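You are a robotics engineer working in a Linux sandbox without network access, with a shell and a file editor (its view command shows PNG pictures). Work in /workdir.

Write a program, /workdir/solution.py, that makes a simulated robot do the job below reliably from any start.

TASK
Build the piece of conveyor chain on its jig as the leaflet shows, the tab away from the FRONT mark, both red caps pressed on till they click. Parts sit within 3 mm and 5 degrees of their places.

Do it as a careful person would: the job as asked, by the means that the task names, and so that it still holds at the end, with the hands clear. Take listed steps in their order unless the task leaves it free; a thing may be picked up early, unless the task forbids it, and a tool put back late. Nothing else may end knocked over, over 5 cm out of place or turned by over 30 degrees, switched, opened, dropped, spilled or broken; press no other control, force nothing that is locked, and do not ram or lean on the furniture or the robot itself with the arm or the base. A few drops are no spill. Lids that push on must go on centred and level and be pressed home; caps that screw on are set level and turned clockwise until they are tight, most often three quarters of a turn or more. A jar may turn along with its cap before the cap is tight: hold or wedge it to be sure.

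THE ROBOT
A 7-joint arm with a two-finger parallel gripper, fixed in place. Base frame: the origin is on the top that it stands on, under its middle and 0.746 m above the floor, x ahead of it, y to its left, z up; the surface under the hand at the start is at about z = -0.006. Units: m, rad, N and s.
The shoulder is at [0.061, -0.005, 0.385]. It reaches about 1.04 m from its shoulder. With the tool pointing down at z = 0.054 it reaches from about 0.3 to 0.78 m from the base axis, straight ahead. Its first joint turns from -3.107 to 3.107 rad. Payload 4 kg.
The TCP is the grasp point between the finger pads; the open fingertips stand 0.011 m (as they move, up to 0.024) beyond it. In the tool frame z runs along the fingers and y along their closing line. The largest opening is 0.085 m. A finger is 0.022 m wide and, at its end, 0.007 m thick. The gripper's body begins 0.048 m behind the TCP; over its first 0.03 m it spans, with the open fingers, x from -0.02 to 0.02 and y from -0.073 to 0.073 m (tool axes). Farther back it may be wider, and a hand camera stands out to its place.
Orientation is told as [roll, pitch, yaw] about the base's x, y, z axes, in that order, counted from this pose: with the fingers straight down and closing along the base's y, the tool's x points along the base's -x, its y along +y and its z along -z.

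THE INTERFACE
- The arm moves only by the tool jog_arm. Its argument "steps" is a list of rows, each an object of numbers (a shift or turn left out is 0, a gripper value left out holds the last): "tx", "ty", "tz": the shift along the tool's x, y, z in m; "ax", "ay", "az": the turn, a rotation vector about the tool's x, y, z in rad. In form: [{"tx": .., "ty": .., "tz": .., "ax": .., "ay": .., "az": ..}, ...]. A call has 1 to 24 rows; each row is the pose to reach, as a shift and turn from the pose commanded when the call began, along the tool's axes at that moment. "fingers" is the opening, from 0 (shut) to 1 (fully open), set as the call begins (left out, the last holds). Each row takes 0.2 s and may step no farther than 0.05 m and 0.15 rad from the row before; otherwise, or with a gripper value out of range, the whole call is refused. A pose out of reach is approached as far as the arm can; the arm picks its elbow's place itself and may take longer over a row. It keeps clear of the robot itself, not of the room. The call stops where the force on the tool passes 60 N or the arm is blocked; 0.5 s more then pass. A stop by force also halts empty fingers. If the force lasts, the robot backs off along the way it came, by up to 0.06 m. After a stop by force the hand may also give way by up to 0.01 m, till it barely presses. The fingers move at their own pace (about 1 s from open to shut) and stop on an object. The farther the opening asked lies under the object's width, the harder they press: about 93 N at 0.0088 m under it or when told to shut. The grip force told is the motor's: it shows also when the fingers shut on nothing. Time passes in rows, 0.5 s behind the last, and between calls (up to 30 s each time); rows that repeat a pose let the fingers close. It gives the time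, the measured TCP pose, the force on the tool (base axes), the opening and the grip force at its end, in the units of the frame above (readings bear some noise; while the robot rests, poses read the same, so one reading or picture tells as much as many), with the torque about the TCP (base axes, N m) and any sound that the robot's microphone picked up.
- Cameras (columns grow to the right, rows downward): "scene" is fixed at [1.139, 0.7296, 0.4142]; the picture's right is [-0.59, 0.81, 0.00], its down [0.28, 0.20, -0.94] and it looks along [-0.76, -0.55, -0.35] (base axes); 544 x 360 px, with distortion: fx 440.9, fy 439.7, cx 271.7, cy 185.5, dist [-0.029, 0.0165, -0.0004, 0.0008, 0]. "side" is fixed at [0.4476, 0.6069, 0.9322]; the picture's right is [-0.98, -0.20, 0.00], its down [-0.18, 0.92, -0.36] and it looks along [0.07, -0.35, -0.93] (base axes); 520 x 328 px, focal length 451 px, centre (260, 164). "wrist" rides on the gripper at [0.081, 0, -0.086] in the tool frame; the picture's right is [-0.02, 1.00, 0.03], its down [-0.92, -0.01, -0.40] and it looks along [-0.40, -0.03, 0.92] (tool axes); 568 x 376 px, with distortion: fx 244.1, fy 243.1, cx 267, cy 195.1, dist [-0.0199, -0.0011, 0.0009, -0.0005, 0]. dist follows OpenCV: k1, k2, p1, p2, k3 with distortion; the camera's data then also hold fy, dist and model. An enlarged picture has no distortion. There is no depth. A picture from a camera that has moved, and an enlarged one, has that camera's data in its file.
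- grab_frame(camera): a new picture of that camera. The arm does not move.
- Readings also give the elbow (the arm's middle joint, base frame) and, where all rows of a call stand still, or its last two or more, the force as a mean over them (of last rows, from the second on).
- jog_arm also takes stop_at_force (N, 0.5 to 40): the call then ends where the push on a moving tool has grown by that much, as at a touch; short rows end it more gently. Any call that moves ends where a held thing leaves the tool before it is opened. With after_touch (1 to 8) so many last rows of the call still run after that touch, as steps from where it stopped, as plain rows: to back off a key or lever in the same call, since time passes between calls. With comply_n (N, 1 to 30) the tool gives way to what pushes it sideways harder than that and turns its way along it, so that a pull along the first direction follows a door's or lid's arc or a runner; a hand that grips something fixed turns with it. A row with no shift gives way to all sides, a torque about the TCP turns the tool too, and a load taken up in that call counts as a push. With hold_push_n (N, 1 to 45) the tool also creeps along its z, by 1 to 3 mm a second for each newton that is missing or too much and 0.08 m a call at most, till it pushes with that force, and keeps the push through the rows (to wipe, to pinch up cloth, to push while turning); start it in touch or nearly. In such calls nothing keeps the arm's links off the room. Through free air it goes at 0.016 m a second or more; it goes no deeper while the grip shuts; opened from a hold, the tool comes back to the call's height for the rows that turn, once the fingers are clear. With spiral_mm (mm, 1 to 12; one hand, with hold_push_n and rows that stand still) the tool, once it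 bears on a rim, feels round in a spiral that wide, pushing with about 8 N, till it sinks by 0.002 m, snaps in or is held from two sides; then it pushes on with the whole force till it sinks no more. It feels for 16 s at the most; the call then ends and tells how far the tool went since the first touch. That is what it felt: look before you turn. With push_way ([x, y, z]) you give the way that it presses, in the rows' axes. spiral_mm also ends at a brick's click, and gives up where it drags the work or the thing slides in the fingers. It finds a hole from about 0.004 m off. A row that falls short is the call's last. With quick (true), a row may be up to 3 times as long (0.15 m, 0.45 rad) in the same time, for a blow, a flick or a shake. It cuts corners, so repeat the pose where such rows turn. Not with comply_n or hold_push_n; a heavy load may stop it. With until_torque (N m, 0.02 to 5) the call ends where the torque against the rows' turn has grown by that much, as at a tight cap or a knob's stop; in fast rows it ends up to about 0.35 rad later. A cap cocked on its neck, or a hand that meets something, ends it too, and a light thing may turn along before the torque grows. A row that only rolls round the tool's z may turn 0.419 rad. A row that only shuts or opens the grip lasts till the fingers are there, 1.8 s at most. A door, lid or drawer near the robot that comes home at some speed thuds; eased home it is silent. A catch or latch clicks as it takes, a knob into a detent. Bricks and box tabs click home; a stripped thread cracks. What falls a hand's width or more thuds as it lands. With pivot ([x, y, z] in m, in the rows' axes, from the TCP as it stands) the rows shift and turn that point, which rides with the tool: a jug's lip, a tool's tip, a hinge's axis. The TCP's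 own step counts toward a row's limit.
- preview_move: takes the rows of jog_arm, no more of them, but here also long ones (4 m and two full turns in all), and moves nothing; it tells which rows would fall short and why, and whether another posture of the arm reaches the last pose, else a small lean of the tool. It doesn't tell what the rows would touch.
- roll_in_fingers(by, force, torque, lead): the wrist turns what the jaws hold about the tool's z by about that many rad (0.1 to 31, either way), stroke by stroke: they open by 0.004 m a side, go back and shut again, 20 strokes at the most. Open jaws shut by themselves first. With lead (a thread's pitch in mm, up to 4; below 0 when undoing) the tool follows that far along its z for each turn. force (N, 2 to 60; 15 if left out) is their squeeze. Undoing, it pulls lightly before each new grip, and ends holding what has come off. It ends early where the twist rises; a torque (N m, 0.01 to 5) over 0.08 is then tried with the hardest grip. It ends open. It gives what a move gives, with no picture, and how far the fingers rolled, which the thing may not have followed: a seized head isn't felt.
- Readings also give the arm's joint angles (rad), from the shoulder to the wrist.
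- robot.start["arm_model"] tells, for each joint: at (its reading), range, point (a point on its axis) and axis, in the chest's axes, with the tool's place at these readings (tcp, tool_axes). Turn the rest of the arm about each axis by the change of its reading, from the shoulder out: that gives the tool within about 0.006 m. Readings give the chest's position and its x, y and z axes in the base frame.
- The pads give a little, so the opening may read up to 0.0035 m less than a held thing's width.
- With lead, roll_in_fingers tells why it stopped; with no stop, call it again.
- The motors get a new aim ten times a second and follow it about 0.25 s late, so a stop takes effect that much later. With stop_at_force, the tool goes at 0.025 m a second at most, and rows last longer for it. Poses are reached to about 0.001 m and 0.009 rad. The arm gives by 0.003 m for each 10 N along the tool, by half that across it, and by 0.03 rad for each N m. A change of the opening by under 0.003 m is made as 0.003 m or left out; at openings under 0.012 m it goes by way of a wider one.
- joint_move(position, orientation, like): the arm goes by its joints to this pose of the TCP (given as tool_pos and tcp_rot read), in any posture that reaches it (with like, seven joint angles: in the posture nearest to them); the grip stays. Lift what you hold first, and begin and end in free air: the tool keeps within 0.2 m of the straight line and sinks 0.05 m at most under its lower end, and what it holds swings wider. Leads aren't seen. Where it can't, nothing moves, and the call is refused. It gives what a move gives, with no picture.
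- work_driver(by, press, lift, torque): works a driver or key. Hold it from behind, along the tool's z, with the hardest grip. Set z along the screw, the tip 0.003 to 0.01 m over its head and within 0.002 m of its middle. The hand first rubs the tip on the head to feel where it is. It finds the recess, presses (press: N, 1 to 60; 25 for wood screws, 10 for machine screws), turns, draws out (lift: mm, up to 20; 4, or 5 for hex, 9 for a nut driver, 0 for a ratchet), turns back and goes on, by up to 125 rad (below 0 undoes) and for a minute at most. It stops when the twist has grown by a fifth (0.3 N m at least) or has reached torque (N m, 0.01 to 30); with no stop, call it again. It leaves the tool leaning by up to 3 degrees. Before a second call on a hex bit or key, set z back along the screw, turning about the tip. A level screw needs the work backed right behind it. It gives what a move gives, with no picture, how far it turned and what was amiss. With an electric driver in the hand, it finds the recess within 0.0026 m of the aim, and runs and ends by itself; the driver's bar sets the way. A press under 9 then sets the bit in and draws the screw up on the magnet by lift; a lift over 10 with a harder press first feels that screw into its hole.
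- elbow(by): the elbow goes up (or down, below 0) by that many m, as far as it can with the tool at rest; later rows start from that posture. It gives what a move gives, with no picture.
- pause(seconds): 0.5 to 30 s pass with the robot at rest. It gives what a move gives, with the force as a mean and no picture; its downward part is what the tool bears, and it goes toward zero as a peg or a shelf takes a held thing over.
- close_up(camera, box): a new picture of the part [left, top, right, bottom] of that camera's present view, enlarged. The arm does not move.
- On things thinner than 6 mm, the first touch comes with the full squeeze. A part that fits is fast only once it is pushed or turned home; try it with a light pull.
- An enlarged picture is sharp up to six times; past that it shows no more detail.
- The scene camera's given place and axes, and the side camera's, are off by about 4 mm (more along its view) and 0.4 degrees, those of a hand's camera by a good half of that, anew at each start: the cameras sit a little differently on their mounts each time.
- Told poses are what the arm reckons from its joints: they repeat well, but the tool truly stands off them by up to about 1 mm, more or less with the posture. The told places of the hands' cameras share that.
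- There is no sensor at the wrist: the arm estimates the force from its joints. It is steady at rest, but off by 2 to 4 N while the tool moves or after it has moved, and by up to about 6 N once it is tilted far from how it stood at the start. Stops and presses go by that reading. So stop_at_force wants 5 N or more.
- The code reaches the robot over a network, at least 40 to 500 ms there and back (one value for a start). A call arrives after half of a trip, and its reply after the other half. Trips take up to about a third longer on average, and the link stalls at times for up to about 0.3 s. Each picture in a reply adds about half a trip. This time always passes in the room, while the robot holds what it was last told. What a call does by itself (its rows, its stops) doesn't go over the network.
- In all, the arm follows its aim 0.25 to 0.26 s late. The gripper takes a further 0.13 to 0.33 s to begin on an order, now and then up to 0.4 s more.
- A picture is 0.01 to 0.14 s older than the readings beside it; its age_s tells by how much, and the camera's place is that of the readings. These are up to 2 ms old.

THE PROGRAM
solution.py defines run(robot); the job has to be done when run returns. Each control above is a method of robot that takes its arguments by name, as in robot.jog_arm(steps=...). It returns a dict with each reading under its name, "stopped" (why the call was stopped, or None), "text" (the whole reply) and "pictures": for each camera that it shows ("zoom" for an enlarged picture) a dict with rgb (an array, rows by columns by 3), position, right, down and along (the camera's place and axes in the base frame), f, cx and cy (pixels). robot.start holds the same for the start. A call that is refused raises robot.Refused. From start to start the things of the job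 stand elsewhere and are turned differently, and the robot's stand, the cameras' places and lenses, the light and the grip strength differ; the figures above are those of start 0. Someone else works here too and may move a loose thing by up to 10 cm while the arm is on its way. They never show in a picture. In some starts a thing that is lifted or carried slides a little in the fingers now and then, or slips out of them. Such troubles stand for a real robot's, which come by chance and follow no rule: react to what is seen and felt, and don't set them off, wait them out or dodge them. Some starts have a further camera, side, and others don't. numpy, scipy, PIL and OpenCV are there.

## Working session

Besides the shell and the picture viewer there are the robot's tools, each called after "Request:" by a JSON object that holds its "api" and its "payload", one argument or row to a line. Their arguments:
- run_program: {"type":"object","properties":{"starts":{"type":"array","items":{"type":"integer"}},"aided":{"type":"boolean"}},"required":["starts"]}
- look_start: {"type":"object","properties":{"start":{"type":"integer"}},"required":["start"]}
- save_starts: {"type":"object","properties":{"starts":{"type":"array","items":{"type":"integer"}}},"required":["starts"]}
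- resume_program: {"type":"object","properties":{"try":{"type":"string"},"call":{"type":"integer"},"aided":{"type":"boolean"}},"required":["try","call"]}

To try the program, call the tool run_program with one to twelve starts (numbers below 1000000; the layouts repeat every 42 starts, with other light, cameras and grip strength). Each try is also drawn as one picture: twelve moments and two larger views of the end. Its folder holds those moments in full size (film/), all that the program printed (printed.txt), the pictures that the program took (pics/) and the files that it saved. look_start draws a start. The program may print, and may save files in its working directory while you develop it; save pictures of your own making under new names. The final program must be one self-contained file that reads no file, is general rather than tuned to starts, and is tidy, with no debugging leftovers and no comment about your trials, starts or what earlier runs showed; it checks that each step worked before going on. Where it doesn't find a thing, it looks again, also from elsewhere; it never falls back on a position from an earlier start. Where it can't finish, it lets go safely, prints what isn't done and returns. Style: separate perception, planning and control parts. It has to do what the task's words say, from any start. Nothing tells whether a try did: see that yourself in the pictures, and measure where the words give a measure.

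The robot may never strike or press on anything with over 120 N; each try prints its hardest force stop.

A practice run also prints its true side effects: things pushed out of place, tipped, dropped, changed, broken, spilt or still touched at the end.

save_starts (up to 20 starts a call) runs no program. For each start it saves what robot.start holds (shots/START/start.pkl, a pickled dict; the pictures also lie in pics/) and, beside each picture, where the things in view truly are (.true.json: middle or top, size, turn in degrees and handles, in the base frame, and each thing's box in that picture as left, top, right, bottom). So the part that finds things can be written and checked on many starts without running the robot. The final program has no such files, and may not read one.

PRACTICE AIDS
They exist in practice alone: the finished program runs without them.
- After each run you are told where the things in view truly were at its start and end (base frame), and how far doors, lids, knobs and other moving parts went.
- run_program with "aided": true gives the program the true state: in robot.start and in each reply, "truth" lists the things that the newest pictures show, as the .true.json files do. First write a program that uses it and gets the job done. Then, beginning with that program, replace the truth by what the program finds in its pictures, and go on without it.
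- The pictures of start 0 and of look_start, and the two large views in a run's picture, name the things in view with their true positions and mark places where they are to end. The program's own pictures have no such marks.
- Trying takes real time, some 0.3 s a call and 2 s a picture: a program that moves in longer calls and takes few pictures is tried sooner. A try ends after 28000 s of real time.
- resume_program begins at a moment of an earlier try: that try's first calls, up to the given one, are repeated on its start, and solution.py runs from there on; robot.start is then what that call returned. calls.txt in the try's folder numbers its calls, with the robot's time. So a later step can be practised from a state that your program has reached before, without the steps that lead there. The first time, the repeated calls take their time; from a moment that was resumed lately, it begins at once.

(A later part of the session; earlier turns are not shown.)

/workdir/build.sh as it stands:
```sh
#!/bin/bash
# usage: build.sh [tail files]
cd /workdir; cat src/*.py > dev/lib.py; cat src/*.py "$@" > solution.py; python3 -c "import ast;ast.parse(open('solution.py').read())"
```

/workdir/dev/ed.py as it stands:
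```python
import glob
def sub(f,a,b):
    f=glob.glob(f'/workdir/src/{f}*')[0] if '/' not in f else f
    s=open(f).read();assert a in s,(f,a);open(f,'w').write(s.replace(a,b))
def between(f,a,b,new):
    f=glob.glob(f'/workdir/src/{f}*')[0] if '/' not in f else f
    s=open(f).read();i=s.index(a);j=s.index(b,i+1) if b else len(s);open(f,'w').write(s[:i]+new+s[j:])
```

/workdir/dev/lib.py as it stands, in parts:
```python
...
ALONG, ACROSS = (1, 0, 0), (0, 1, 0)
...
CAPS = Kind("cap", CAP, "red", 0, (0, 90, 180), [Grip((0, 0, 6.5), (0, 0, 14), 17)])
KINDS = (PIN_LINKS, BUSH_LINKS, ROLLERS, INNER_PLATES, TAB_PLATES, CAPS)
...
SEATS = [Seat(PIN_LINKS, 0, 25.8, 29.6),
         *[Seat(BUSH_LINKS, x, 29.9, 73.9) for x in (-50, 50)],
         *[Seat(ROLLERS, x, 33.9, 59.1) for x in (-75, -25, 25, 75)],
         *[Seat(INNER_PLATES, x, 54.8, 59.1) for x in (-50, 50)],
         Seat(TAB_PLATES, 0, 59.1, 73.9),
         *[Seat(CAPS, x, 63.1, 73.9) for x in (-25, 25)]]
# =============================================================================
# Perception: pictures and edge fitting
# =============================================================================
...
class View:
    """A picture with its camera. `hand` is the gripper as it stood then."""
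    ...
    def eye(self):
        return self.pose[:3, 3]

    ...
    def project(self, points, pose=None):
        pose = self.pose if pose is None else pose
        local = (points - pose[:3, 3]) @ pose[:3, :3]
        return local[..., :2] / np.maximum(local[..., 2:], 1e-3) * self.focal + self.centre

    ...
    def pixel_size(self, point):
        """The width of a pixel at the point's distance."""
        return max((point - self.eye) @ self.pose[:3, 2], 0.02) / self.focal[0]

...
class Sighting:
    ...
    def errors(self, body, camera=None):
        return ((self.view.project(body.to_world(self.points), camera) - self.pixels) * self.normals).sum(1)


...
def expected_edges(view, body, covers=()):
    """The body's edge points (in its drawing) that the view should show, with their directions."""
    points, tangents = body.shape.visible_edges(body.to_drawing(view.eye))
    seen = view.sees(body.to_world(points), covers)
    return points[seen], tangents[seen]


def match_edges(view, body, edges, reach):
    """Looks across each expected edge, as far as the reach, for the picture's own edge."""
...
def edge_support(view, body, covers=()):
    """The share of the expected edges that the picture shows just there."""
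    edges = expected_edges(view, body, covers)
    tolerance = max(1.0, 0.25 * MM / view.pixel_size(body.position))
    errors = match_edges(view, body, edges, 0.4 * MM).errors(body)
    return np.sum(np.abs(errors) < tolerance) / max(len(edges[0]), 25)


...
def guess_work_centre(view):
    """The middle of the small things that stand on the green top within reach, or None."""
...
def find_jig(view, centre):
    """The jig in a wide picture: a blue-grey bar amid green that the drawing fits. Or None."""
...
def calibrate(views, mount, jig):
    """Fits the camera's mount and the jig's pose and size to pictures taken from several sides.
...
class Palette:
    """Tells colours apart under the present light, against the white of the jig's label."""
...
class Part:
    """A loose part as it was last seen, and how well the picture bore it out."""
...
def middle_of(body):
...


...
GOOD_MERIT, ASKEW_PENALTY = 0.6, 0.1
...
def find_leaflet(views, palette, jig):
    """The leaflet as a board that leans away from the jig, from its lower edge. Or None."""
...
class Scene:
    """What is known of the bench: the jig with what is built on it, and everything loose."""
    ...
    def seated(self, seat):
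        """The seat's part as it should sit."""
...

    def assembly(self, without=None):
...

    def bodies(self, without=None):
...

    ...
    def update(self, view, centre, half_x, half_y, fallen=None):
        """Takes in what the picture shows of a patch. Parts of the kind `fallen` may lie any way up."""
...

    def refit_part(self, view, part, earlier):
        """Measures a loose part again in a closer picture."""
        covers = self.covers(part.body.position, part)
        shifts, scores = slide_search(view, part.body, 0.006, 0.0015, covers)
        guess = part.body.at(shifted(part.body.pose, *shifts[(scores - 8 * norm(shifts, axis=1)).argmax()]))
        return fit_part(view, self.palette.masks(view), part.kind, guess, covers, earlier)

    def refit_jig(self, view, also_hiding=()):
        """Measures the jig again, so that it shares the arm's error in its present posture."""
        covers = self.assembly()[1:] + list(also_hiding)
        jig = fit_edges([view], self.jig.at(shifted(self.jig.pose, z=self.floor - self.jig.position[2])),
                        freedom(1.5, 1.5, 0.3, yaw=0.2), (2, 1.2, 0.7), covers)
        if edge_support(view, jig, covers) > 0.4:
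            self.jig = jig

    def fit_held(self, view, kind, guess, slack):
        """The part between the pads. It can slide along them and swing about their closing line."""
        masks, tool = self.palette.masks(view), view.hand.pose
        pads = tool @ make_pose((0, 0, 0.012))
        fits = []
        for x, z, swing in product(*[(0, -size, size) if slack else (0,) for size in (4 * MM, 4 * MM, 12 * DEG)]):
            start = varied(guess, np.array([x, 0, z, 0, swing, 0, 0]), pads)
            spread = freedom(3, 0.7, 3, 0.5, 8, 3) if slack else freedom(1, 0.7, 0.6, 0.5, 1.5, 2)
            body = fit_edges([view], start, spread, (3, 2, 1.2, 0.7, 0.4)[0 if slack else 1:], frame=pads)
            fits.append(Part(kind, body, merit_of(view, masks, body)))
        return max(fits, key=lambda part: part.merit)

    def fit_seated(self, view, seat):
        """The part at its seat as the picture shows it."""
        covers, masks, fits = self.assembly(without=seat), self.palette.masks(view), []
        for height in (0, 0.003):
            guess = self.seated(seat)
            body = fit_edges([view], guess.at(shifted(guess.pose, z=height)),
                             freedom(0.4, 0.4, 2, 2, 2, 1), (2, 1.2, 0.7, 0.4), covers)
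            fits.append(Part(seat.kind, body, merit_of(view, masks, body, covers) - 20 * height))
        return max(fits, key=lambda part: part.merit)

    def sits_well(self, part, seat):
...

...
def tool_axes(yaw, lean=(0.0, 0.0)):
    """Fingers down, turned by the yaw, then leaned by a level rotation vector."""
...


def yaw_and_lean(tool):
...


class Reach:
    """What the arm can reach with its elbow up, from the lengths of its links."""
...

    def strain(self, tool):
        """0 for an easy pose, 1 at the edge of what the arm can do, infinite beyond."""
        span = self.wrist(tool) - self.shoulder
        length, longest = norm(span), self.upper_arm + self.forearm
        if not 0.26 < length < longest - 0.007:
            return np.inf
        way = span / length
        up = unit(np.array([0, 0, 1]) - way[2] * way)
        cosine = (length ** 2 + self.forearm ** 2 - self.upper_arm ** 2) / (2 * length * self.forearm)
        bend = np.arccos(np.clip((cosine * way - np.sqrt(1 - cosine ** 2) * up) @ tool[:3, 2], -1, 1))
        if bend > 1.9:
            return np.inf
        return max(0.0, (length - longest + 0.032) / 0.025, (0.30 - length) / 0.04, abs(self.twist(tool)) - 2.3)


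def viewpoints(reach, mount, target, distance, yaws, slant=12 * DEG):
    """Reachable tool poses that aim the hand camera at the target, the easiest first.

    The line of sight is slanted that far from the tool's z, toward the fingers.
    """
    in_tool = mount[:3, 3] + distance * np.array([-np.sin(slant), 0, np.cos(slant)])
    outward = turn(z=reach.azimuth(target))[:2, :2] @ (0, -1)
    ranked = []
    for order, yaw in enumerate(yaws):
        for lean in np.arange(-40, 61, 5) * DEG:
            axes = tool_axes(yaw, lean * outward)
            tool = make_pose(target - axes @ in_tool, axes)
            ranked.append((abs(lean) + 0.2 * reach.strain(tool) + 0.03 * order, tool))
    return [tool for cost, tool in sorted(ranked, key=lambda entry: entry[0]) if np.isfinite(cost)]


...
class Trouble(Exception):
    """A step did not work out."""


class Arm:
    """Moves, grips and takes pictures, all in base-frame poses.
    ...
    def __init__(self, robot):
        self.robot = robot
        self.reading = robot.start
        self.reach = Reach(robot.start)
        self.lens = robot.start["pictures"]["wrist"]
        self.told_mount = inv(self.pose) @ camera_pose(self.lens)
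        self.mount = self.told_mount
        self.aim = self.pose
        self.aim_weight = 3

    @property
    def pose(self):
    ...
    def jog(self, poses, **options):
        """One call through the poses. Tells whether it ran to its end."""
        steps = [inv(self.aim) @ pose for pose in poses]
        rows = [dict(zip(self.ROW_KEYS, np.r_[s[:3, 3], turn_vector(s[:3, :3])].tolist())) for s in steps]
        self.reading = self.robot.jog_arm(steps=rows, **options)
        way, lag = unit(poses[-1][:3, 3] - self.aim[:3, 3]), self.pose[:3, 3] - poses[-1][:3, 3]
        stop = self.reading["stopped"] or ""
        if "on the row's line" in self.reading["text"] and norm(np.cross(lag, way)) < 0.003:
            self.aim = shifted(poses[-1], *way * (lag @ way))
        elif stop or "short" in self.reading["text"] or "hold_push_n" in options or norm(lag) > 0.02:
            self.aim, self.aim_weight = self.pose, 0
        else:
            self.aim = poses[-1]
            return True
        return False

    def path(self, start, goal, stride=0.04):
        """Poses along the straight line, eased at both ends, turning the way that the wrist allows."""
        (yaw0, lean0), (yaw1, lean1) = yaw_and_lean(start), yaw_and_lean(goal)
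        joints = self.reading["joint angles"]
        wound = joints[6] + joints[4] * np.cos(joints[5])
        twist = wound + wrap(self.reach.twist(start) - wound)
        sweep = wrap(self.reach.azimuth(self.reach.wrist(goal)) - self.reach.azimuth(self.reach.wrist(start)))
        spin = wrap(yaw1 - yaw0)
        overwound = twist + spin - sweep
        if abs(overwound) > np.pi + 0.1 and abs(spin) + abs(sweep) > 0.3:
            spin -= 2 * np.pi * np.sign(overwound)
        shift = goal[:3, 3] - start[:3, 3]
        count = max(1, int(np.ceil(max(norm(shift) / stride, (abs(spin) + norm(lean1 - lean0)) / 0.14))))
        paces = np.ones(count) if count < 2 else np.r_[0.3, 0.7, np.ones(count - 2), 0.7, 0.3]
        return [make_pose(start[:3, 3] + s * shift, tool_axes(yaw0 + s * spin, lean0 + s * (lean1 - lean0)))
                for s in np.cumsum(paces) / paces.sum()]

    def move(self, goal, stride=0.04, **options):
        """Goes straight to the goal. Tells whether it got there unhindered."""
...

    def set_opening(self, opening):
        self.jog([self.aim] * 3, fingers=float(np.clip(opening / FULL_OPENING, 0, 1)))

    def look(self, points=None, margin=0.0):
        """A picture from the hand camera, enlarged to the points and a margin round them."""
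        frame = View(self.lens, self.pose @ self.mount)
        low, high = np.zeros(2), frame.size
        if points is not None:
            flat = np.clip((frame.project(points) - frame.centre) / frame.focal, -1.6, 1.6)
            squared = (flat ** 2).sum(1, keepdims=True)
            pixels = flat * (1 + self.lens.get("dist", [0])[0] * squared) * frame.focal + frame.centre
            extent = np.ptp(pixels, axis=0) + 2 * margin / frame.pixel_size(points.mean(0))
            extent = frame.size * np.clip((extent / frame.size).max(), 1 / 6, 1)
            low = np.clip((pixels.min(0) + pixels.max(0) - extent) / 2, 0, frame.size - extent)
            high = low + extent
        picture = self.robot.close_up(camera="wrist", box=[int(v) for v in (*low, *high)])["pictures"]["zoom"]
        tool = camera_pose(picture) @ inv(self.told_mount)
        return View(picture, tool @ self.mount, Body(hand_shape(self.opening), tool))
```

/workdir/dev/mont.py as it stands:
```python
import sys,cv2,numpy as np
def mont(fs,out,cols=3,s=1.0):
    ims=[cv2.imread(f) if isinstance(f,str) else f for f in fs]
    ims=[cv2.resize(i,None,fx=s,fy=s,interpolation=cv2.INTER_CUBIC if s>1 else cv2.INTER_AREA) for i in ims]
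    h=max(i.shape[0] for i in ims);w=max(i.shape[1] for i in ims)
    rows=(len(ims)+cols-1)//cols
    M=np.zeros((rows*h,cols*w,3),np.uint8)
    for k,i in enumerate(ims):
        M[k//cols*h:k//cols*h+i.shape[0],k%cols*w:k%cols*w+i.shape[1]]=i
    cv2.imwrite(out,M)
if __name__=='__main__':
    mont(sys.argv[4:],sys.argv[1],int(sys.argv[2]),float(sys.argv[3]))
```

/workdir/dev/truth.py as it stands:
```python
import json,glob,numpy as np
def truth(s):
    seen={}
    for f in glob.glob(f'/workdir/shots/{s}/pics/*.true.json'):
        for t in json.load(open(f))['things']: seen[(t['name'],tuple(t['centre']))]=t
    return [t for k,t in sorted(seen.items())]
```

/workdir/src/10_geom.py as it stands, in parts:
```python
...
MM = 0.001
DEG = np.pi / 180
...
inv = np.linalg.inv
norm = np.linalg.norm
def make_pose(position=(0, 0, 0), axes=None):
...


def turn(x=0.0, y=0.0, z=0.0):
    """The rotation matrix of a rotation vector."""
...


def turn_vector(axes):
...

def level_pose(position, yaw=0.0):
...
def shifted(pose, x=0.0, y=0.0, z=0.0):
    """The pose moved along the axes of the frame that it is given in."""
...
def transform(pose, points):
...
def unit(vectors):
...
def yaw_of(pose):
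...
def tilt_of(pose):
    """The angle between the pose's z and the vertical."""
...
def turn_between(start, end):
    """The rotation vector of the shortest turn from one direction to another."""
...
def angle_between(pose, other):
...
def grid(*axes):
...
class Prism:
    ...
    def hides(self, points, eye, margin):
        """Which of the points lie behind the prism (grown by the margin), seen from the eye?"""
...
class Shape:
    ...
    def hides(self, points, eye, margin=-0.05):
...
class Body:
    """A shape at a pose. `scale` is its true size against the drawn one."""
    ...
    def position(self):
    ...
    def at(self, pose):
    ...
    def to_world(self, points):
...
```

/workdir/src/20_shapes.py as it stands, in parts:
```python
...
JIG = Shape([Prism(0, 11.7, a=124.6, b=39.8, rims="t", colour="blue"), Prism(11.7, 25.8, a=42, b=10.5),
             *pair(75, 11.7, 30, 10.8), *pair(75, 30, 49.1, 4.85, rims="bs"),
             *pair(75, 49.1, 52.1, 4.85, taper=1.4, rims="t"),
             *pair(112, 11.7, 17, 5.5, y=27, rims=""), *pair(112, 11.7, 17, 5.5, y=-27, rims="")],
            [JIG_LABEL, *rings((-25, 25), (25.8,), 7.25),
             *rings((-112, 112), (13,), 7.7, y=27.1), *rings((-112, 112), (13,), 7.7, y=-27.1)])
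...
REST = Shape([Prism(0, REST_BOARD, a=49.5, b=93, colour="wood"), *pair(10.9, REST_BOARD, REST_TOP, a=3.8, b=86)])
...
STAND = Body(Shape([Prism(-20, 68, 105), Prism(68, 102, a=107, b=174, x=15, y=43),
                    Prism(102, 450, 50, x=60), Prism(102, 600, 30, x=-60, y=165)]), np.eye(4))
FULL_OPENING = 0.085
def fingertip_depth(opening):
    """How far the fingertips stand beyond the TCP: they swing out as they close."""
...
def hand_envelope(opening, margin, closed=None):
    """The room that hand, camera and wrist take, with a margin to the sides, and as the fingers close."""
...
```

```bash
cd /workdir && cat > src/60_plan.py <<'E'


class Room:
    """The bench and the things on it, as obstacles."""

    def __init__(self, scene, without=None):
        self.floor = scene.floor
        self.things = [(body, body.corners) for body in scene.bodies(without)]
        self.boxes = np.array([(corners.min(0) - 0.025, corners.max(0) + 0.025) for _, corners in self.things])

    def clears(self, body, gap=0.2 * MM):
        points = body.corners
        low, high = points.min(0), points.max(0)
        if low[2] < self.floor + gap:
            return False
        for k in np.flatnonzero(np.all((self.boxes[:, 0] < high) & (self.boxes[:, 1] > low), axis=1)):
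            near = points[np.all((points > self.boxes[k, 0]) & (points < self.boxes[k, 1]), axis=1)]
            thing, corners = self.things[k]
            if len(near) and (thing.distance(near).min() < gap or body.distance(corners).min() < gap):
                return False
        return True


def plan_view_pose(room, reach, mount, target, distance, yaws):
    """The easiest pose, clear of everything, from which the hand camera sees the target. Or None."""
    hand = hand_envelope(FULL_OPENING, 0.0)
    for tool in viewpoints(reach, mount, target, distance, yaws):
        if room.clears(Body(hand, tool), 0.02) and not STAND.hides(target[None], (tool @ mount)[:3, 3], 15)[0]:
            return tool
    return None


def plan_route(room, path, start, goal, load):
    """Poses to pass, as low as the load (bodies in the tool frame) gets over everything."""
    for level in min(start[2, 3], goal[2, 3]) + np.array([0, 0.02, 0.04, 0.06, 0.08, 0.11, 0.15, 0.22, 0.3]):
        first, last = (shifted(pose, z=max(level - pose[2, 3], 0)) for pose in (start, goal))
        if all(room.clears(body.at(pose @ body.pose), 0.008) for pose in path(first, last, 0.012) for body in load):
            break
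    return [first] * int(level > start[2, 3]) + [last] * int(level > goal[2, 3]) + [goal]


@dataclass
class Grasp:
    """The tool's pose for a pick, and the pose that the part will then have in the tool frame."""
    tool: np.ndarray
    held: np.ndarray
    width: float
    opening: float
    square: bool


APPROACH = 0.04
LEANS = np.array([0] + [side * lean for lean in (5, 10, 15, 20, 25, 31, 37, 45, 53, 61) for side in (-1, 1)]) * DEG
MARGIN_COSTS = {4 * MM: 0.0, 2 * MM: 0.35, 0.8 * MM: 1.0}
SKEWS = [(roll * DEG, spin * DEG) for roll, spin in product((0, -7, 7, -13, 13), (0, -12, 12, -24, 24))]


def opening_for(width, margin):
    return float(np.clip(round(width + 2 * margin + 0.005, 3), 0.013, FULL_OPENING))


def lean_of(tool):
    return np.pi - tilt_of(tool)


def approaches(part, grip, skews):
    """Tool axes for the grip, each with its closing direction on the part and its angle to that."""
    if grip.closing:
        ways = [side * np.array(grip.closing) for side in (-1, 1)]
    else:
        ways = [turn(z=angle) @ ALONG for angle in np.arange(0, 360, 15) * DEG]
    for closing in ways @ part.body.pose[:3, :3].T:
        if abs(closing[2]) < 0.6:
            down = unit((0, 0, -1) + closing[2] * closing)
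            square = np.c_[np.cross(closing, down), closing, down]
            for (roll, spin), lean in product(skews if grip.closing else skews[:1], LEANS):
                yield turn(z=spin) @ square @ turn(x=roll) @ turn(y=lean), closing, np.hypot(roll, spin)


def bites(line, across, axes, offset):
    """Tool poses that put the grip's line between the pads, deepest first, and how poor a hold each gives.

    The poses are those of the fingertips, and `across` spans the part from pad to pad.
    """
    origin = line.mean(0) + offset * axes[:, 0]
    sides = np.array([(line + side * across - origin) @ axes for side in (-0.5, 0.5)])
    depths = np.sort(np.where(np.abs(sides[..., 0]) < 0.0102, sides[..., 2], np.inf), axis=1).max(0)
    depths = depths[np.isfinite(depths)]
    spacing = norm(line[1] - line[0])
    least, plenty = (min(int(length / spacing), len(line) - 1) for length in (0.005, 0.016))
    if len(depths) <= least:
        return []
    return [(make_pose(origin + depth * axes[:, 2], axes), 1 - min(np.sum(depths < depth - 0.9 * MM) / plenty, 1))
            for depth in np.linspace(depths[-1] + 3 * MM, depths[least] + MM, 9)]


def rough_grasps(reach, part, skews, near, shunned):
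    """Families of grasps that differ only in depth, each with its cost before obstacles are counted."""
    upright = part.body.pose[:3, 2]
    for grip in part.kind.grips:
        line = part.body.to_world(np.linspace(grip.start, grip.end, 23))
        width = grip.width * MM * part.body.scale
        for axes, closing, skew in approaches(part, grip, skews):
            tool = make_pose(line.mean(0) - 0.015 * axes[:, 2], axes)
            facing = -axes[:, 2] @ upright
            cost = (grip.rank + reach.strain(tool) + 0.6 * lean_of(tool) + 4 * skew
                    + 1.2 * np.arccos(np.clip(abs(facing) if part.kind.two_sided else facing, -1, 1))
                    + 0.04 * abs(reach.twist(tool) - reach.twist(near))
                    + sum(angle_between(tool, other) < 25 * DEG for other in shunned))
            if np.isfinite(cost):
                for offset, (margin, extra) in product((0, -5 * MM, 5 * MM), MARGIN_COSTS.items()):
                    yield cost + extra + 30 * abs(offset), line, closing * width, axes, offset, margin, skew


def plan_grasp(scene, reach, part, target, near, shunned=(), skews=SKEWS[:1]):
    """The best grasp on the part from which it can go to the target (None: anywhere). Or None."""
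    room, whole_room = Room(scene, without=part), Room(scene)

    def grasp_at(tips, line, across, margin, skew):
        width = norm(across)
        spanned = width / np.cos(skew) + 0.022 * np.tan(skew)
        tool, opening = tips @ make_pose((0, 0, -fingertip_depth(width))), opening_for(spanned, margin)
        hand = hand_envelope(opening, margin, round(spanned + 0.002, 3))
        if not all(whole_room.clears(Body(hand, tool @ make_pose((0, 0, -back)))) for back in (0, APPROACH / 2)):
            return None
        middle = make_pose(line.mean(0))
        squaring = middle @ make_pose(axes=turn(*turn_between(unit(across), tool[:3, 1]))) @ inv(middle)
        held = inv(tool) @ squaring @ part.body.pose
        if target is not None and plan_release(room, reach, part.kind, target, held, width, tool) is None:
            return None
        return Grasp(tool, held, width, opening, skew == 0)

    best, least = None, np.inf
    families = sorted(rough_grasps(reach, part, skews, near, shunned), key=lambda family: family[0])
    for cost, line, across, axes, offset, margin, skew in families[:4000]:
        if cost >= least:
            break
        options = [bite for bite in bites(line, across, axes, offset) if cost + bite[1] < least]
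        if options and grasp_at(options[-1][0], line, across, margin, skew):
            for tips, shortfall in options:
                if grasp := grasp_at(tips, line, across, margin, skew):
                    best, least = grasp, cost + shortfall
                    break
    return best


def like_poses(kind, body):
    """All the poses in which a part of the kind fills the same room as the body."""
    poses = [body.pose @ level_pose((0, 0, 0), spin) for spin in np.arange(0, 6.28, kind.period or 30 * DEG)]
    flip = make_pose((0, 0, body.shape.corners[:, 2].max() * MM * body.scale), turn(x=np.pi))
    return poses + [pose @ flip for pose in poses if kind.two_sided]


def plan_release(room, reach, kind, target, held, width, near):
    """The part's pose on the target and the opening to let go with, where the hand fits best. Or None."""
    options = []
    for pose in like_poses(kind, target):
        tool = pose @ inv(held)
        if lean_of(tool) < 63 * DEG and np.isfinite(strain := reach.strain(tool)):
            cost = strain + 0.04 * abs(reach.twist(tool) - reach.twist(near))
            options += [(cost + extra, pose, tool, margin) for margin, extra in ((2 * MM, 0.0), (0.8 * MM, 0.6))]
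    for _, pose, tool, margin in sorted(options, key=lambda option: option[0]):
        opening = opening_for(width, margin)
        if room.clears(Body(hand_envelope(opening, margin, round(width, 3)), tool)):
            return pose, opening
    return None


def plan_laying_down(scene, reach, kind, held, width, near):
    """A tool pose that sets the held body on a free patch beside the jig, as near upright as can be. Or None."""
    room, opening = Room(scene), opening_for(width, 2 * MM)
    hand = hand_envelope(opening, 0.0, round(width, 3))
    spots = scene.jig.to_world(grid(np.arange(-240, 241, 15), np.arange(-135, 106, 15), [0]))
    free = np.min([body.distance(spots + (0, 0, 0.005)) for body in scene.bodies()], axis=0)
    awkward = np.abs(norm(spots[:, :2] - reach.shoulder[:2], axis=1) - 0.48)
    spot = spots[np.argmax(np.minimum(free, 0.075) - 0.12 * awkward)]
    options = []
    for yaw, lean in product(np.arange(0, 360, 15) * DEG, LEANS):
        tool = make_pose(axes=tool_axes(yaw) @ turn(y=lean))
        part = held.at(tool @ held.pose)
        underside, lowest = part.corners[:, 2].min(), Body(hand, tool).corners[:, 2].min() - 0.3 * MM
        tool = shifted(tool, *spot - (*middle_of(part)[:2], min(underside, lowest)))
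        tilt = min(tilt_of(part.pose), np.pi - tilt_of(part.pose)) if kind.two_sided else tilt_of(part.pose)
        options.append((2 * tilt + 0.3 * abs(lean) + 60 * max(underside - lowest, 0) + reach.strain(tool)
                        + 0.04 * abs(reach.twist(tool) - reach.twist(near)), tool))
    return next((tool for cost, tool in sorted(options, key=lambda option: option[0])
                 if np.isfinite(cost) and room.clears(Body(hand, shifted(tool, z=0.006)), 0.004)), None)
E
cat > src/80_build.py <<'E'


# =============================================================================
# Control: the job
# =============================================================================


def seek_jig(arm):
    """Looks down from above, first where the fixed camera shows small things, then all round."""
    hint = guess_work_centre(View(arm.robot.start["pictures"]["scene"]))
    azimuth = arm.reach.azimuth(arm.pose[:3, 3] if hint is None else hint)
    arm.move(shifted(arm.pose, z=max(0.42 - arm.pose[2, 3], 0)))
    side = np.pi + np.copysign(np.pi / 2, arm.reading["joint angles"][6])
    for distance, sweep in product((0.62, 0.52), (0, 0.4, -0.4, 0.9, -0.9, 1.5, -1.5)):
        centre = turn(z=azimuth + sweep) @ (0.55, 0, 0)
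        arm.move(viewpoints(arm.reach, arm.mount, centre, distance, [azimuth + sweep + side], 9 * DEG)[0])
        if (jig := find_jig(arm.look(), centre)) is not None:
            yield jig


def measure_jig(arm, jig):
    """Measures camera and jig from four sides, and their height by a touch. Gives the scene, or None."""
    uprights = sorted((make_pose(jig.position, tool_axes(yaw_of(jig.pose) + k * np.pi / 2)) for k in range(4)),
                      key=arm.reach.twist, reverse=bool(arm.reach.twist(arm.pose) > 0))
    arm.move(shifted(uprights[0], z=0.4))
    views = []
    for tool in uprights:
        distance, slant = (0.27, 15 * DEG) if abs(tool[:3, 0] @ jig.pose[:3, 0]) > 0.7 else (0.19, 22 * DEG)
        arm.move(viewpoints(arm.reach, arm.mount, jig.position, distance, [yaw_and_lean(tool)[0]], slant)[0])
        views.append(arm.look(jig.corners, 0.012))
    mount, jig, support = calibrate(views, arm.told_mount, jig)
    block = jig.to_world((0, 0, JIG.solids[1].z1))
    above = make_pose(block + (0, 0, 0.075), uprights[2][:3, :3])
    if support > 0.45:
        arm.move(above, fingers=0.0)
        arm.move(shifted(above, z=-0.035))
        if not arm.move(shifted(above, z=-0.07), 0.002, stop_at_force=6):
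            arm.settle()
            error = arm.pose[2, 3] - fingertip_depth(0) - block[2]
            if abs(error) < 0.01:
                arm.move(above)
                arm.mount = shifted(mount, z=-error)
                return Scene(jig.at(shifted(jig.pose, z=error)), Palette(views, jig))
    arm.move(shifted(arm.aim, z=0.42 - arm.aim[2, 3]), fingers=1.0)
    return None


@dataclass
class Hold:
    """The part in the fingers: `body` is in the tool frame."""
    kind: Kind
    body: Body
    width: float


class Builder:
    """Fetches the parts one by one and sets them on the jig."""

    PROBES = [(0.0, 0.0)] + [(radius * MM * np.cos(angle), radius * MM * np.sin(angle))
                             for radius, count in ((1.1, 6), (2.2, 10)) for angle in np.arange(count) * 2 * np.pi / count]

    def __init__(self, arm, scene):
        self.arm, self.scene = arm, scene
        self.hold = None
        self.shunned = []

    # ----- getting about -----

    def travel(self, goal):
        load = [Body(hand_envelope(round(self.arm.opening, 3), 0.0), np.eye(4))]
        load += [self.hold.body] if self.hold else []
        route = plan_route(Room(self.scene), self.arm.path, self.arm.aim, goal, load)
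        return all(self.arm.move(pose) for pose in route)

    def require(self, arrived):
        if self.hold and not self.arm.grips(self.hold.width):
            raise Trouble(f"the {self.hold.kind.name} slipped out of the fingers")
        if not arrived:
            raise Trouble("the arm did not get where it was sent")

    def look_from_above(self, point, distance, yaws):
        tool = plan_view_pose(Room(self.scene), self.arm.reach, self.arm.mount, point, distance, yaws)
        if tool is not None:
            self.travel(tool)
            self.arm.set_opening(FULL_OPENING)
            self.arm.raise_elbow()
        return tool is not None

    # ----- finding -----

    def survey(self, fallen=None, distance=0.44, ys=(0.0,)):
        """Looks over the whole work area, strip by strip."""
        jig, sights = self.scene.jig, []
        yaws = sorted((yaw_of(jig.pose), yaw_of(jig.pose) + np.pi),
                      key=lambda yaw: abs(self.arm.reach.twist(make_pose(jig.position, tool_axes(yaw)))))
        for y, x in product(ys, (-0.33, -0.11, 0.11, 0.33)):
            centre = transform(jig.pose, (x, y, 0))
            if self.look_from_above(centre, distance, yaws[:1]) or self.look_from_above(centre, distance, yaws[1:]):
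                strip = transform(jig.pose, grid((x - 0.15, x + 0.15), (y - 0.25, y + 0.25), [0]))
                sights.append((self.arm.look(strip), centre))
        if self.scene.leaflet is None:
            self.scene.leaflet = find_leaflet([view for view, _ in sights], self.scene.palette, jig)
        for view, centre in sights:
            self.scene.update(view, centre, 0.2, 0.3, fallen)

    def look_about(self, point, half, fallen=None, spin=0.0):
        """Looks at the patch round a point, with the hand turned by about the spin from how it stands."""
        point = np.array([*point[:2], self.scene.floor])
        yaw = yaw_and_lean(self.arm.aim)[0] + spin
        self.look_from_above(point, 2 * half, yaw + np.array([0, 1, -1, 2, -2, 3, -3, 4]) * np.pi / 4)
        view = self.arm.look(point + half * np.array([(1, 0, 0), (-1, 0, 0), (0, 1, 0), (0, -1, 0)]))
        self.scene.update(view, point, half, half, fallen)
        return view

    def find(self, kind, last_seen=None):
        """A loose part of the kind, freshly seen, with the picture that shows it."""
        searches = [lambda: self.survey(kind), lambda: self.survey(kind, 0.34, (-0.13, 0.1))]
        for _ in range(8):
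            known = [part for part in self.scene.loose if part.kind is kind]
            if known:
                last_seen = min((part.body.position for part in known), key=lambda p: abs(norm(p[:2]) - 0.5))
                view = self.look_about(last_seen, 0.12)
                for part in sorted(self.scene.loose, key=lambda part: norm(part.body.position - last_seen)):
                    if part.kind is kind and norm(part.body.position - last_seen) < 0.03:
                        return part, view
            elif last_seen is not None:
                self.look_about(last_seen, 0.19, kind, np.pi / 2)
                last_seen = None
            elif searches:
                searches.pop(0)()
        raise Missing(f"no loose {kind.name} is to be seen")

    # ----- picking -----

    def line_up(self, part, seat, view):
        """Brings the open hand before the part, till a close look bears the plan out."""
        arm, scene = self.arm, self.scene
        for _ in range(4):
            grasp = (plan_grasp(scene, arm.reach, part, scene.seated(seat), arm.aim, self.shunned)
                     or plan_grasp(scene, arm.reach, part, None, arm.aim, self.shunned, SKEWS))
            if grasp is None:
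                raise Trouble(f"the fingers can't get at the {part.kind.name}")
            self.shunned.append(grasp.tool)
            arm.set_opening(grasp.opening)
            self.require(self.travel(grasp.tool @ make_pose((0, 0, -APPROACH))))
            seen = scene.refit_part(arm.look(part.body.corners, 0.008), part, [view])
            if seen.merit < GOOD_MERIT - ASKEW_PENALTY:
                raise Trouble(f"the {part.kind.name} is no longer where it was seen")
            motion = seen.body.pose @ inv(part.body.pose)
            change = norm(seen.body.corners - part.body.corners, axis=1).max()
            part.body = seen.body
            if change < 0.003:
                return replace(grasp, tool=motion @ grasp.tool)
            self.shunned.pop()
        raise Trouble(f"the {part.kind.name} looks different each time")

    def pick(self, part, grasp):
        arm = self.arm
        self.require(arm.move(grasp.tool @ make_pose((0, 0, 0.003 - APPROACH))))
        if arm.push(grasp.tool, 8) > 0.002:
            raise Trouble(f"the fingers met something beside the {part.kind.name}")
        arm.close_on(grasp.width)
        if not arm.grips(grasp.width) or arm.opening > grasp.width + 0.002 and grasp.square:
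            raise Trouble(f"the fingers did not close on the {part.kind.name}")
        self.scene.loose.remove(part)
        self.hold = Hold(part.kind, part.body.at(grasp.held), grasp.width)
        self.require(arm.move(shifted(arm.aim, z=0.025), 0.01))
        self.check_hold()

    def check_hold(self):
        """Measures how the part sits in the fingers."""
        hold = self.hold
        view = self.arm.look(hold.body.at(self.arm.pose @ hold.body.pose).corners, 0.008)
        guess = hold.body.at(view.hand.pose @ hold.body.pose)
        seen = self.scene.fit_held(view, hold.kind, guess, slack=False)
        if seen.merit < 0.7 or norm(seen.body.corners - guess.corners, axis=1).max() > 0.0015:
            seen = max(seen, self.scene.fit_held(view, hold.kind, guess, slack=True), key=lambda part: part.merit)
        if seen.merit < 0.35:
            raise Trouble(f"the {hold.kind.name} can't be made out in the fingers")
        hold.body = seen.body.at(inv(view.hand.pose) @ seen.body.pose)

    def let_go(self, opening):
        """Opens the fingers and draws them back."""
        self.hold = None
        self.arm.set_opening(opening)
        self.arm.move(self.arm.aim @ make_pose((0, 0, -0.05)), 0.015)

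    def lay_down(self):
        """Sets the held part on a free patch of the bench, to be taken up anew."""
        arm, hold = self.arm, self.hold
        tool = plan_laying_down(self.scene, arm.reach, hold.kind, hold.body, hold.width, arm.aim)
        if tool is None:
            raise Trouble(f"there is no room to put the {hold.kind.name} down")
        self.require(self.travel(shifted(tool, z=0.02)))
        arm.push(shifted(tool, z=-0.002), 6)
        self.scene.loose.append(Part(hold.kind, hold.body.at(tool @ hold.body.pose), GOOD_MERIT))
        self.let_go(opening_for(max(hold.width, arm.opening), 2 * MM))

    # ----- placing -----

    def hover(self, seat):
        """Holds the part over its seat. Gives the tool's pose for the seated part and the opening, or None."""
        arm, scene, hold = self.arm, self.scene, self.hold
        target = scene.seated(seat)
        height = max(body.corners[:, 2].max() for body in scene.assembly()) + 0.012 - target.corners[:, 2].min()
        for _ in range(4):
            target = scene.seated(seat)
            release = plan_release(Room(scene), arm.reach, hold.kind, target, hold.body.pose, hold.width, arm.aim)
            if release is None:
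                return None
            pose, opening = release
            planned = pose @ inv(hold.body.pose)
            self.require(self.travel(shifted(planned, z=height)))
            nearby = scene.jig.to_world(grid(np.clip((seat.x - 90, seat.x + 90), -125, 125), (-40, 40), [12]))
            scene.refit_jig(arm.look(nearby, 0.004), [hold.body.at(arm.pose @ hold.body.pose)])
            self.check_hold()
            tool = scene.seated(seat).pose @ inv(target.pose) @ pose @ inv(hold.body.pose)
            if norm(tool[:3, 3] - planned[:3, 3]) < 0.003 and angle_between(tool, planned) < 3 * DEG:
                self.require(arm.move(shifted(tool, z=height - 0.006)))
                return tool, opening
        return None

    def insert(self, seat, tool):
        """Feels the part onto its pins and slides it down. Gives how far short of its seat it ends."""
        arm = self.arm
        travel = (seat.entry - seat.z) * MM * self.scene.jig.scale
        for offset in self.PROBES:
            aimed = shifted(tool, *offset)
            arm.push(shifted(aimed, z=travel + 0.002), 10)
            arm.move(shifted(aimed, z=travel - 0.0045), 0.002)
            self.require(True)
            if arm.pose[2, 3] < tool[2, 3] + travel - 0.0022:
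                arm.push(shifted(aimed, z=-0.0015), 18)
                return arm.pose[2, 3] - tool[2, 3]
            arm.move(shifted(aimed, z=travel + 0.002))
        raise Trouble(f"the {seat.kind.name} does not go on")

    def press_cap(self, seat):
        """Presses on the cap with the shut fingers. Tells whether it clicked."""
        arm, cap = self.arm, self.scene.seated(seat)
        top = (*cap.position[:2], cap.corners[:, 2].max() + fingertip_depth(0))
        tool = min((make_pose(top, tool_axes(yaw_of(cap.pose) + k * np.pi / 2)) for k in range(4)),
                   key=lambda tool: arm.reach.strain(tool) + 0.1 * angle_between(tool, arm.aim))
        self.require(self.travel(shifted(tool, z=0.025)))
        arm.set_opening(0)
        arm.push(tool, 8)
        clicked = arm.press_till_click()
        arm.move(shifted(tool, z=0.04), 0.015)
        return clicked

    def place(self, seat):
        """Sets the held part on its seat, or on the bench if the hand doesn't fit there. Tells which."""
        found = self.hover(seat)
        if found is None:
            self.lay_down()
            return False
        tool, opening = found
        self.arm.clicked = False
        self.insert(seat, tool)
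        if seat.kind is CAPS:
            self.arm.press_till_click()
        self.arm.ease_off()
        self.scene.built.append(seat)
        self.let_go(opening)
        return True

    def inspect(self, seat):
        """Does the part sit as it should? Looks a second time from elsewhere before saying no."""
        arm, scene = self.arm, self.scene
        for spin in (None, np.pi / 2, np.pi / 2):
            if spin:
                yaw = yaw_and_lean(arm.aim)[0]
                self.look_from_above(scene.seated(seat).position, 0.19, [yaw + spin, yaw - 2 * spin])
                scene.refit_jig(arm.look(scene.jig.corners))
            part = scene.fit_seated(arm.look(scene.seated(seat).corners, 0.012), seat)
            if scene.sits_well(part, seat):
                return True
        return False

    # ----- the steps -----

    def recover(self):
        """Gets the hand free and empty after a mishap. Gives where the part in work was last."""
        arm = self.arm
        place = arm.pose[:3, 3]
        if self.hold and arm.grips(self.hold.width):
            arm.move(shifted(arm.pose, z=0.03), 0.01)
            try:
                self.lay_down()
                return arm.pose[:3, 3]
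            except Trouble:
                place = arm.pose[:3, 3]
                if arm.grips(self.hold.width):
                    arm.push(shifted(arm.aim, z=self.scene.floor - arm.aim[2, 3]), 6)
        self.let_go(opening_for(arm.opening, 2 * MM))
        return place

    def install(self, seat):
        self.shunned, last_seen, reason = [], None, "it can't be brought into a fitting grip"
        for _ in range(7):
            try:
                part, view = self.find(seat.kind, last_seen)
                grasp = self.line_up(part, seat, view)
                self.pick(part, grasp)
                if not grasp.square:
                    self.lay_down()
                elif self.place(seat):
                    if seat.kind is CAPS and not self.arm.clicked:
                        self.press_cap(seat)
                    if self.inspect(seat):
                        return
                    self.scene.built.remove(seat)
                    raise Trouble(f"the {seat.kind.name} does not sit right")
                self.shunned = []
            except Trouble as trouble:
                reason, last_seen = str(trouble), self.recover()
                print(f"Trying again: {reason}.")
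        raise Missing(reason)


def run(robot):
    arm = Arm(robot)
    scene = next(filter(None, (measure_jig(arm, jig) for jig in seek_jig(arm))), None)
    if scene is None:
        print("Nothing is built: the jig was not found.")
        return
    builder = Builder(arm, scene)
    try:
        builder.survey()
        for seat in SEATS:
            builder.install(seat)
        print("The chain is built.")
    except Missing as reason:
        left = ", ".join(seat.kind.name for seat in SEATS if seat not in scene.built)
        print(f"Stopped because {reason}. Not fitted: {left}.")
    arm.move(shifted(arm.aim, z=0.1))
E
cd dev; python3 - <<'E'
from ed import *
sub('70','''    """A step did not work out."""
''','''    """A step did not work out, but may if it is tried again."""


class Missing(Exception):
    """The job can't go on."""
''')
sub('70','''        self.aim_weight = 3
''','''        self.aim_weight = 3
        self.clicked = False
''')
sub('70','''        way, lag = unit''','''        self.clicked |= "click" in self.reading["text"]
        way, lag = unit''')
between('70','    def set_opening','    def look','''    def settle(self):
        self.jog([self.aim] * 3)

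    def push(self, goal, force):
        """Goes slowly toward the goal till it meets that much force. Gives how far short it ends."""
        way = unit(goal[:3, 3] - self.aim[:3, 3])
        for _ in range(3):
            before = self.pose[:3, 3]
            if self.move(goal, 0.003, stop_at_force=force) or (self.pose[:3, 3] - before) @ way < 0.001:
                break
            if abs(self.force @ way) > force:
                break
        return (goal[:3, 3] - self.pose[:3, 3]) @ way

    def press_till_click(self):
        """Presses straight down, harder step by step. Tells whether a click came."""
        for force in (20, 32, 44):
            if not self.clicked:
                self.jog([self.aim] * 8, hold_push_n=force, push_way=(-self.aim[2, :3]).tolist())
        return self.clicked

    def ease_off(self):
        """Takes the push off what the tool bears on."""
        self.move(shifted(self.aim, z=max(self.pose[2, 3] - self.aim[2, 3] - 0.5 * MM, 0)))

    def raise_elbow(self):
        sag = self.reach.elbow(self.pose)[2] - self.reading["elbow"][2]
        if sag > 0.02:
            self.reading = self.robot.elbow(by=float(min(sag, 0.15)))

    def set_opening(self, opening):
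        if abs(opening - self.opening) > 0.0015:
            self.jog([self.aim] * 2, fingers=float(np.clip(opening / FULL_OPENING, 0, 1)))

    def close_on(self, width):
        self.jog([self.aim] * 4, fingers=max(width - 0.009, 0) / FULL_OPENING)

    def grips(self, width):
        """Do the shut fingers stand on something about that wide?"""
        return self.opening > max(width - 0.005, 0.0003)

''')
between('50','    def strain','def viewpoints','''    def elbow(self, tool):
        """Where the elbow is at its highest."""
        span = self.wrist(tool) - self.shoulder
        length, way = norm(span), unit(span)
        cosine = min((length ** 2 + self.upper_arm ** 2 - self.forearm ** 2) / (2 * length * self.upper_arm), 1)
        return self.shoulder + self.upper_arm * (cosine * way + np.sqrt(1 - cosine ** 2) * unit((0, 0, 1) - way[2] * way))

    def strain(self, tool):
        """0 for an easy pose, 1 at the edge of what the arm can do, infinite beyond."""
        wrist, twist = self.wrist(tool), abs(self.twist(tool))
        length, longest = norm(wrist - self.shoulder), self.upper_arm + self.forearm
        if not 0.26 < length < longest - 0.007 or unit(wrist - self.elbow(tool)) @ tool[:3, 2] < np.cos(1.9):
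            return np.inf
        return max(0.0, (length - longest + 0.032) / 0.025, (0.30 - length) / 0.04, twist - 2.3, 10 * (twist - 2.8))


''')
E
cat > trace.py <<'E'


# ---------------- dev tracing ----------------
import pickle as _pk, time as _tm, traceback as _tb
_LOG=[];_IMS=[];_T=[];_ST={}
def _say(*a):
    _T.append(' '.join(str(x) for x in a))
def _crop(v,b,covers=(),size=300,label=''):
    e=expected_edges(v,b,covers);m=match_edges(v,b,e,.4*MM);ok=np.abs(m.errors(b))<max(1,.25*MM/v.pixel_size(b.position))
    u=v.project(b.corners);u=np.clip(u,0,v.size);c=(u.min(0)+u.max(0))/2;h=max(np.ptp(u,axis=0).max()*.6,10);k=size/2/h
    im=cv2.warpAffine(v.rgb[:,:,::-1],np.array([[k,0,size/2-k*c[0]],[0,k,size/2-k*c[1]]]),(size,size),flags=cv2.INTER_CUBIC)
    for P,col in ((e[0],(0,0,255)),(m.points[ok],(255,255,0))):
        for p in v.project(b.to_world(P)): cv2.circle(im,tuple(int(a) for a in np.round(((p-c)*k+size/2)*8)),7,col,-1,cv2.LINE_AA,3)
    cv2.putText(im,'%d %s'%(len(_IMS),label),(2,12),0,.42,(255,255,255),1);_IMS.append(cv2.imencode('.jpg',im)[1]);return '#%d'%(len(_IMS)-1)
def _d(a,b,fr=None):
    R=np.eye(3) if fr is None else fr[:3,:3]
    return '%s %s'%(((middle_of(b)-middle_of(a))@R/MM).round(1).tolist(),(turn_vector(b.pose[:3,:3]@a.pose[:3,:3].T)@R/DEG).round(1).tolist())
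def _keep(what,v,scene,**k):
    _LOG.append(dict(what=what,n=len(_IMS),png=cv2.imencode('.png',v.rgb)[1],f=v.focal[0],c=v.centre+.5,pose=v.pose,tool=v.hand.pose,opening=v.opening,jig=scene.jig.pose,scale=scene.jig.scale,floor=scene.floor,
      built=[SEATS.index(s) for s in scene.built],white=scene.palette.white,warm=scene.palette.bench_warmth,rest=scene.rest and scene.rest.pose,leaf=scene.leaflet and (scene.leaflet.pose,scene.leaflet.shape.solids[0].a),
      loose=[(KINDS.index(p.kind),p.body.pose,p.merit) for p in scene.loose],**k))
def _wrap(cls,name):
    def deco(f):
        old=getattr(cls,name);setattr(cls,name,lambda self,*a,**k:f(old,self,*a,**k))
    return deco
@_wrap(Arm,'look')
def _(old,self,*a,**k):
    v=old(self,*a,**k);v.opening=self.opening;return v
@_wrap(Arm,'jog')
def _(old,self,poses,**k):
    ok=old(self,poses,**k);r=self.reading;_ST['calls']=_ST.get('calls',0)+1;_ST['t']=r['t']
    snd=[x for x in r['text'].split('\n') if 'sound' in x or 'heard' in x or 'click' in x or 'thud' in x]
    if not ok or snd or _ST.get('v') or norm(self.force)>12:
        _say('    jog t=%.0f'%r['t'],{a:b for a,b in k.items() if a!='push_way'},'lag',((self.pose-poses[-1])[:3,3]/MM).round(1).tolist(),'F',self.force.round().tolist(),'open %.1f'%(self.opening/MM),(r['stopped'] or '')[:70],snd or '',r['text'][:160] if 'short' in r['text'] else '')
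    return ok
@_wrap(Scene,'update')
def _(old,self,v,c,hx,hy,fallen=None):
    _keep('update',v,self,args=(c,hx,hy,fallen and KINDS.index(fallen)));t=_tm.time();old(self,v,c,hx,hy,fallen)
    im=v.rgb[:,:,::-1].copy()
    for b in [p.body for p in self.loose]+[self.rest]*(self.rest is not None):
        for u in v.project(b.to_world(expected_edges(v,b)[0][::3])): cv2.circle(im,tuple(int(a) for a in np.round(u*8)),6,(255,255,0),-1,cv2.LINE_AA,3)
    cv2.putText(im,'%d'%len(_IMS),(2,22),0,.8,(255,255,255),2);_IMS.append(cv2.imencode('.jpg',im)[1])
    _say('  update #%d %.0fs'%(len(_IMS)-1,_tm.time()-t),fallen.name if fallen else '',' '.join('%s%.2f'%(p.kind.name[0],p.merit)+('t%d'%(tilt_of(p.body.pose)/DEG))*int(tilt_of(p.body.pose)>.01) for p in sorted(self.loose,key=lambda p:KINDS.index(p.kind))))
@_wrap(Scene,'refit_part')
def _(old,self,v,part,e):
    _keep('part',v,self,kind=KINDS.index(part.kind),guess=part.body.pose);r=old(self,v,part,e);_say('  pregrasp',_crop(v,r.body,label='pre'),'%.2f'%r.merit,_d(part.body,r.body));return r
@_wrap(Scene,'refit_jig')
def _(old,self,v,h=()):
    _keep('jig',v,self,hiding=[([k.shape for k in KINDS].index(b.shape),b.pose) for b in h]);a=self.jig;old(self,v,h);c=self.assembly()[1:]+list(h);_say('  jig',_crop(v,self.jig,c,label='jig'),'%.2f'%edge_support(v,self.jig,c),_d(_ST.setdefault('jig',a),self.jig))
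@_wrap(Scene,'fit_held')
def _(old,self,v,kind,g,*a,**k):
    _keep('held',v,self,kind=KINDS.index(kind),guess=g.pose);r=old(self,v,kind,g,*a,**k);_say('  held',_crop(v,r.body,label='held'),*a,*k.values(),'%.2f'%r.merit,_d(g,r.body,v.hand.pose));return r
@_wrap(Scene,'fit_seated')
def _(old,self,v,seat):
    _keep('seated',v,self,seat=SEATS.index(seat));r=old(self,v,seat);_say('  seated',_crop(v,r.body,self.assembly(seat),label='seated'),'%.2f'%r.merit,_d(self.seated(seat),r.body,self.jig.pose));return r
@_wrap(Builder,'pick')
def _(old,self,part,g):
    _say('  grasp at',g.tool[:3,3].round(3).tolist(),'lean %.0f twist %.1f w %.1f open %.0f'%(lean_of(g.tool)/DEG,self.arm.reach.twist(g.tool),g.width/MM,g.opening/MM),'held',(g.held[:3,3]/MM).round(1).tolist(),'' if g.square else 'SKEW');r=old(self,part,g);_say('  opening %.1f'%(self.arm.opening/MM));return r
@_wrap(Builder,'insert')
def _(old,self,*a):
    _ST['v']=1
    try: r=old(self,*a);_say('  short %.1f'%(r/MM));return r
    finally: _ST['v']=0
@_wrap(Builder,'lay_down')
def _(old,self):
    _say('  LAY DOWN');print('lay down',self.hold.kind.name);return old(self)
@_wrap(Builder,'recover')
def _(old,self):
    _say('  RECOVER',_tb.format_exc().strip().split('\n')[-1]);return old(self)
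@_wrap(Builder,'install')
def _(old,self,seat):
    _say('== %s %d  t=%.0f real %.0f'%(seat.kind.name,seat.x,self.arm.reading['t'],_tm.time()-_ST['t0']))
    if SEATS.index(seat)>=_LIMIT: raise Missing('limit')
    return old(self,seat)
_LIMIT=99
_run=run
def run(robot):
    _ST.clear();_ST['t0']=_tm.time();_LOG.clear();_IMS.clear();_T.clear()
    try: _run(robot)
    except Exception: print(_tb.format_exc()[-900:])
    finally:
        _pk.dump((_LOG,_IMS),open('log.pkl','wb'));open('trace.txt','w').write('\n'.join(_T)+'\n');print('real %.0f s'%(_tm.time()-_ST['t0']))
E
cat > show.py <<'E'
import sys,pickle,cv2,glob
from mont import mont
d=sorted(glob.glob('/workdir/runs/*'+sys.argv[1]))[-1]
L,I=pickle.load(open(d+'/log.pkl','rb'));ks=[]
for a in sys.argv[2:]:
    ks+=list(range(int(a.split('-')[0]),min(int(a.split('-')[-1])+1,len(I))))
ims=[cv2.imdecode(I[k],1) for k in ks]
if len(ims)>6 and any(i.shape[1]==300 for i in ims): mont([cv2.resize(i,(300,300*i.shape[0]//i.shape[1]),interpolation=cv2.INTER_AREA) for i in ims],'/workdir/pics/a.png',6 if len(ims)>12 else 4,.85 if len(ims)>12 else 1)
else: mont(ims,'/workdir/pics/a.png',3 if len(ims)!=4 else 2)
E
cd ..; sed -i 's/^_LIMIT=.*/_LIMIT=4/' dev/trace.py; ./build.sh dev/trace.py; cd dev; cat > t6.py <<'E'
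from ld import *
import sys
for s in map(int,sys.argv[1:]):
    D=pickle.load(open(f'/tmp/scene{s}.pkl','rb'));S=Scene(D['jig'],D['pal']);S.leaflet=D['leaf'];S.rest=Body(REST,D['rest'])
    S.loose=[Part(KINDS[k],Body(KINDS[k].shape,p,S.jig.scale),m) for k,p,m in D['loose']]
    R=Reach(pickle.load(open(f'/workdir/shots/{s}/start.pkl','rb')));near=make_pose((.5,0,.3),tool_axes(np.pi));o=[]
    for seat in SEATS:
        p=[p for p in S.loose if p.kind is seat.kind][0];t=time.time()
        g=plan_grasp(S,R,p,S.seated(seat),near);d=''
        if g is None: g=plan_grasp(S,R,p,None,near,(),SKEWS);d='RELOC'
        o.append(p.kind.name[:3]+d+(' NONE' if g is None else ' l%.0f w%.0f+%.0f s%.1f'%(lean_of(g.tool)/DEG,g.width/MM,(g.opening-g.width)/MM,R.strain(g.tool)))+' %.0fs'%(time.time()-t))
        S.loose.remove(p);S.built.append(seat)
    print(s,' | '.join(o))
E
python3 t6.py 0 2 5 14 15
```

```text
0 pin l0 w62+13 s0.4 0s | bus l10 w16+13 s0.0 0s | bus l0 w68+13 s0.0 0s | rol l0 w34+13 s0.0 0s | rol l0 w34+13 s0.0 0s | rol l0 w34+13 s0.0 0s | rol l0 w34+13 s0.0 0s | inn l0 w31+13 s0.0 0s | inn l0 w31+13 s0.0 0s | tab l0 w29+13 s0.0 0s | cap l0 w17+13 s0.0 0s | cap l0 w17+13 s0.0 0s
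2 pin l0 w59+13 s0.0 0s | bus l0 w65+13 s0.0 0s | bus l5 w65+13 s0.1 0s | rol l0 w33+13 s0.0 0s | rol l0 w33+13 s0.0 0s | rol l0 w33+13 s0.0 0s | rol l20 w33+13 s0.0 0s | inn l0 w30+13 s0.4 0s | inn l15 w30+13 s0.0 0s | tab l0 w4+13 s0.0 0s | cap l0 w17+13 s0.0 0s | cap l0 w17+13 s0.0 0s
5 pin l0 w58+13 s0.0 0s | bus l0 w64+13 s0.0 0s | bus l0 w64+13 s0.1 0s | rol l0 w32+13 s0.0 0s | rol l0 w32+13 s0.0 0s | rol l0 w32+13 s0.0 0s | rol l0 w32+13 s0.0 0s | inn l20 w29+7 s0.4 1s | inn l31 w29+9 s0.0 0s | tab l5 w4+13 s0.0 0s | cap l10 w16+13 s0.0 0s | cap l0 w16+13 s0.0 0s
14 pin l0 w60+13 s0.0 0s | bus l0 w66+13 s0.0 0s | bus l0 w66+13 s0.0 0s | rol l0 w33+13 s0.0 0s | rol l0 w33+13 s0.0 0s | rol l10 w33+13 s0.0 0s | rol l45 w33+13 s0.0 0s | inn l15 w30+13 s0.0 0s | innRELOC l15 w30+13 s0.1 2s | tab l10 w4+13 s0.0 0s | cap l0 w17+13 s0.0 0s | cap l0 w17+13 s0.0 0s
15 pin l0 w60+13 s0.0 0s | bus l0 w66+13 s0.0 0s | bus l0 w66+13 s0.0 0s | rol l0 w33+13 s0.0 0s | rol l0 w33+13 s0.0 0s | rol l0 w33+13 s0.0 0s | rol l0 w33+13 s0.0 0s | inn l10 w30+13 s0.4 0s | inn l31 w30+7 s0.0 1s | tab l18 w4+13 s0.0 0s | cap l0 w17+13 s0.0 0s | cap l0 w17+13 s0.0 0s
```

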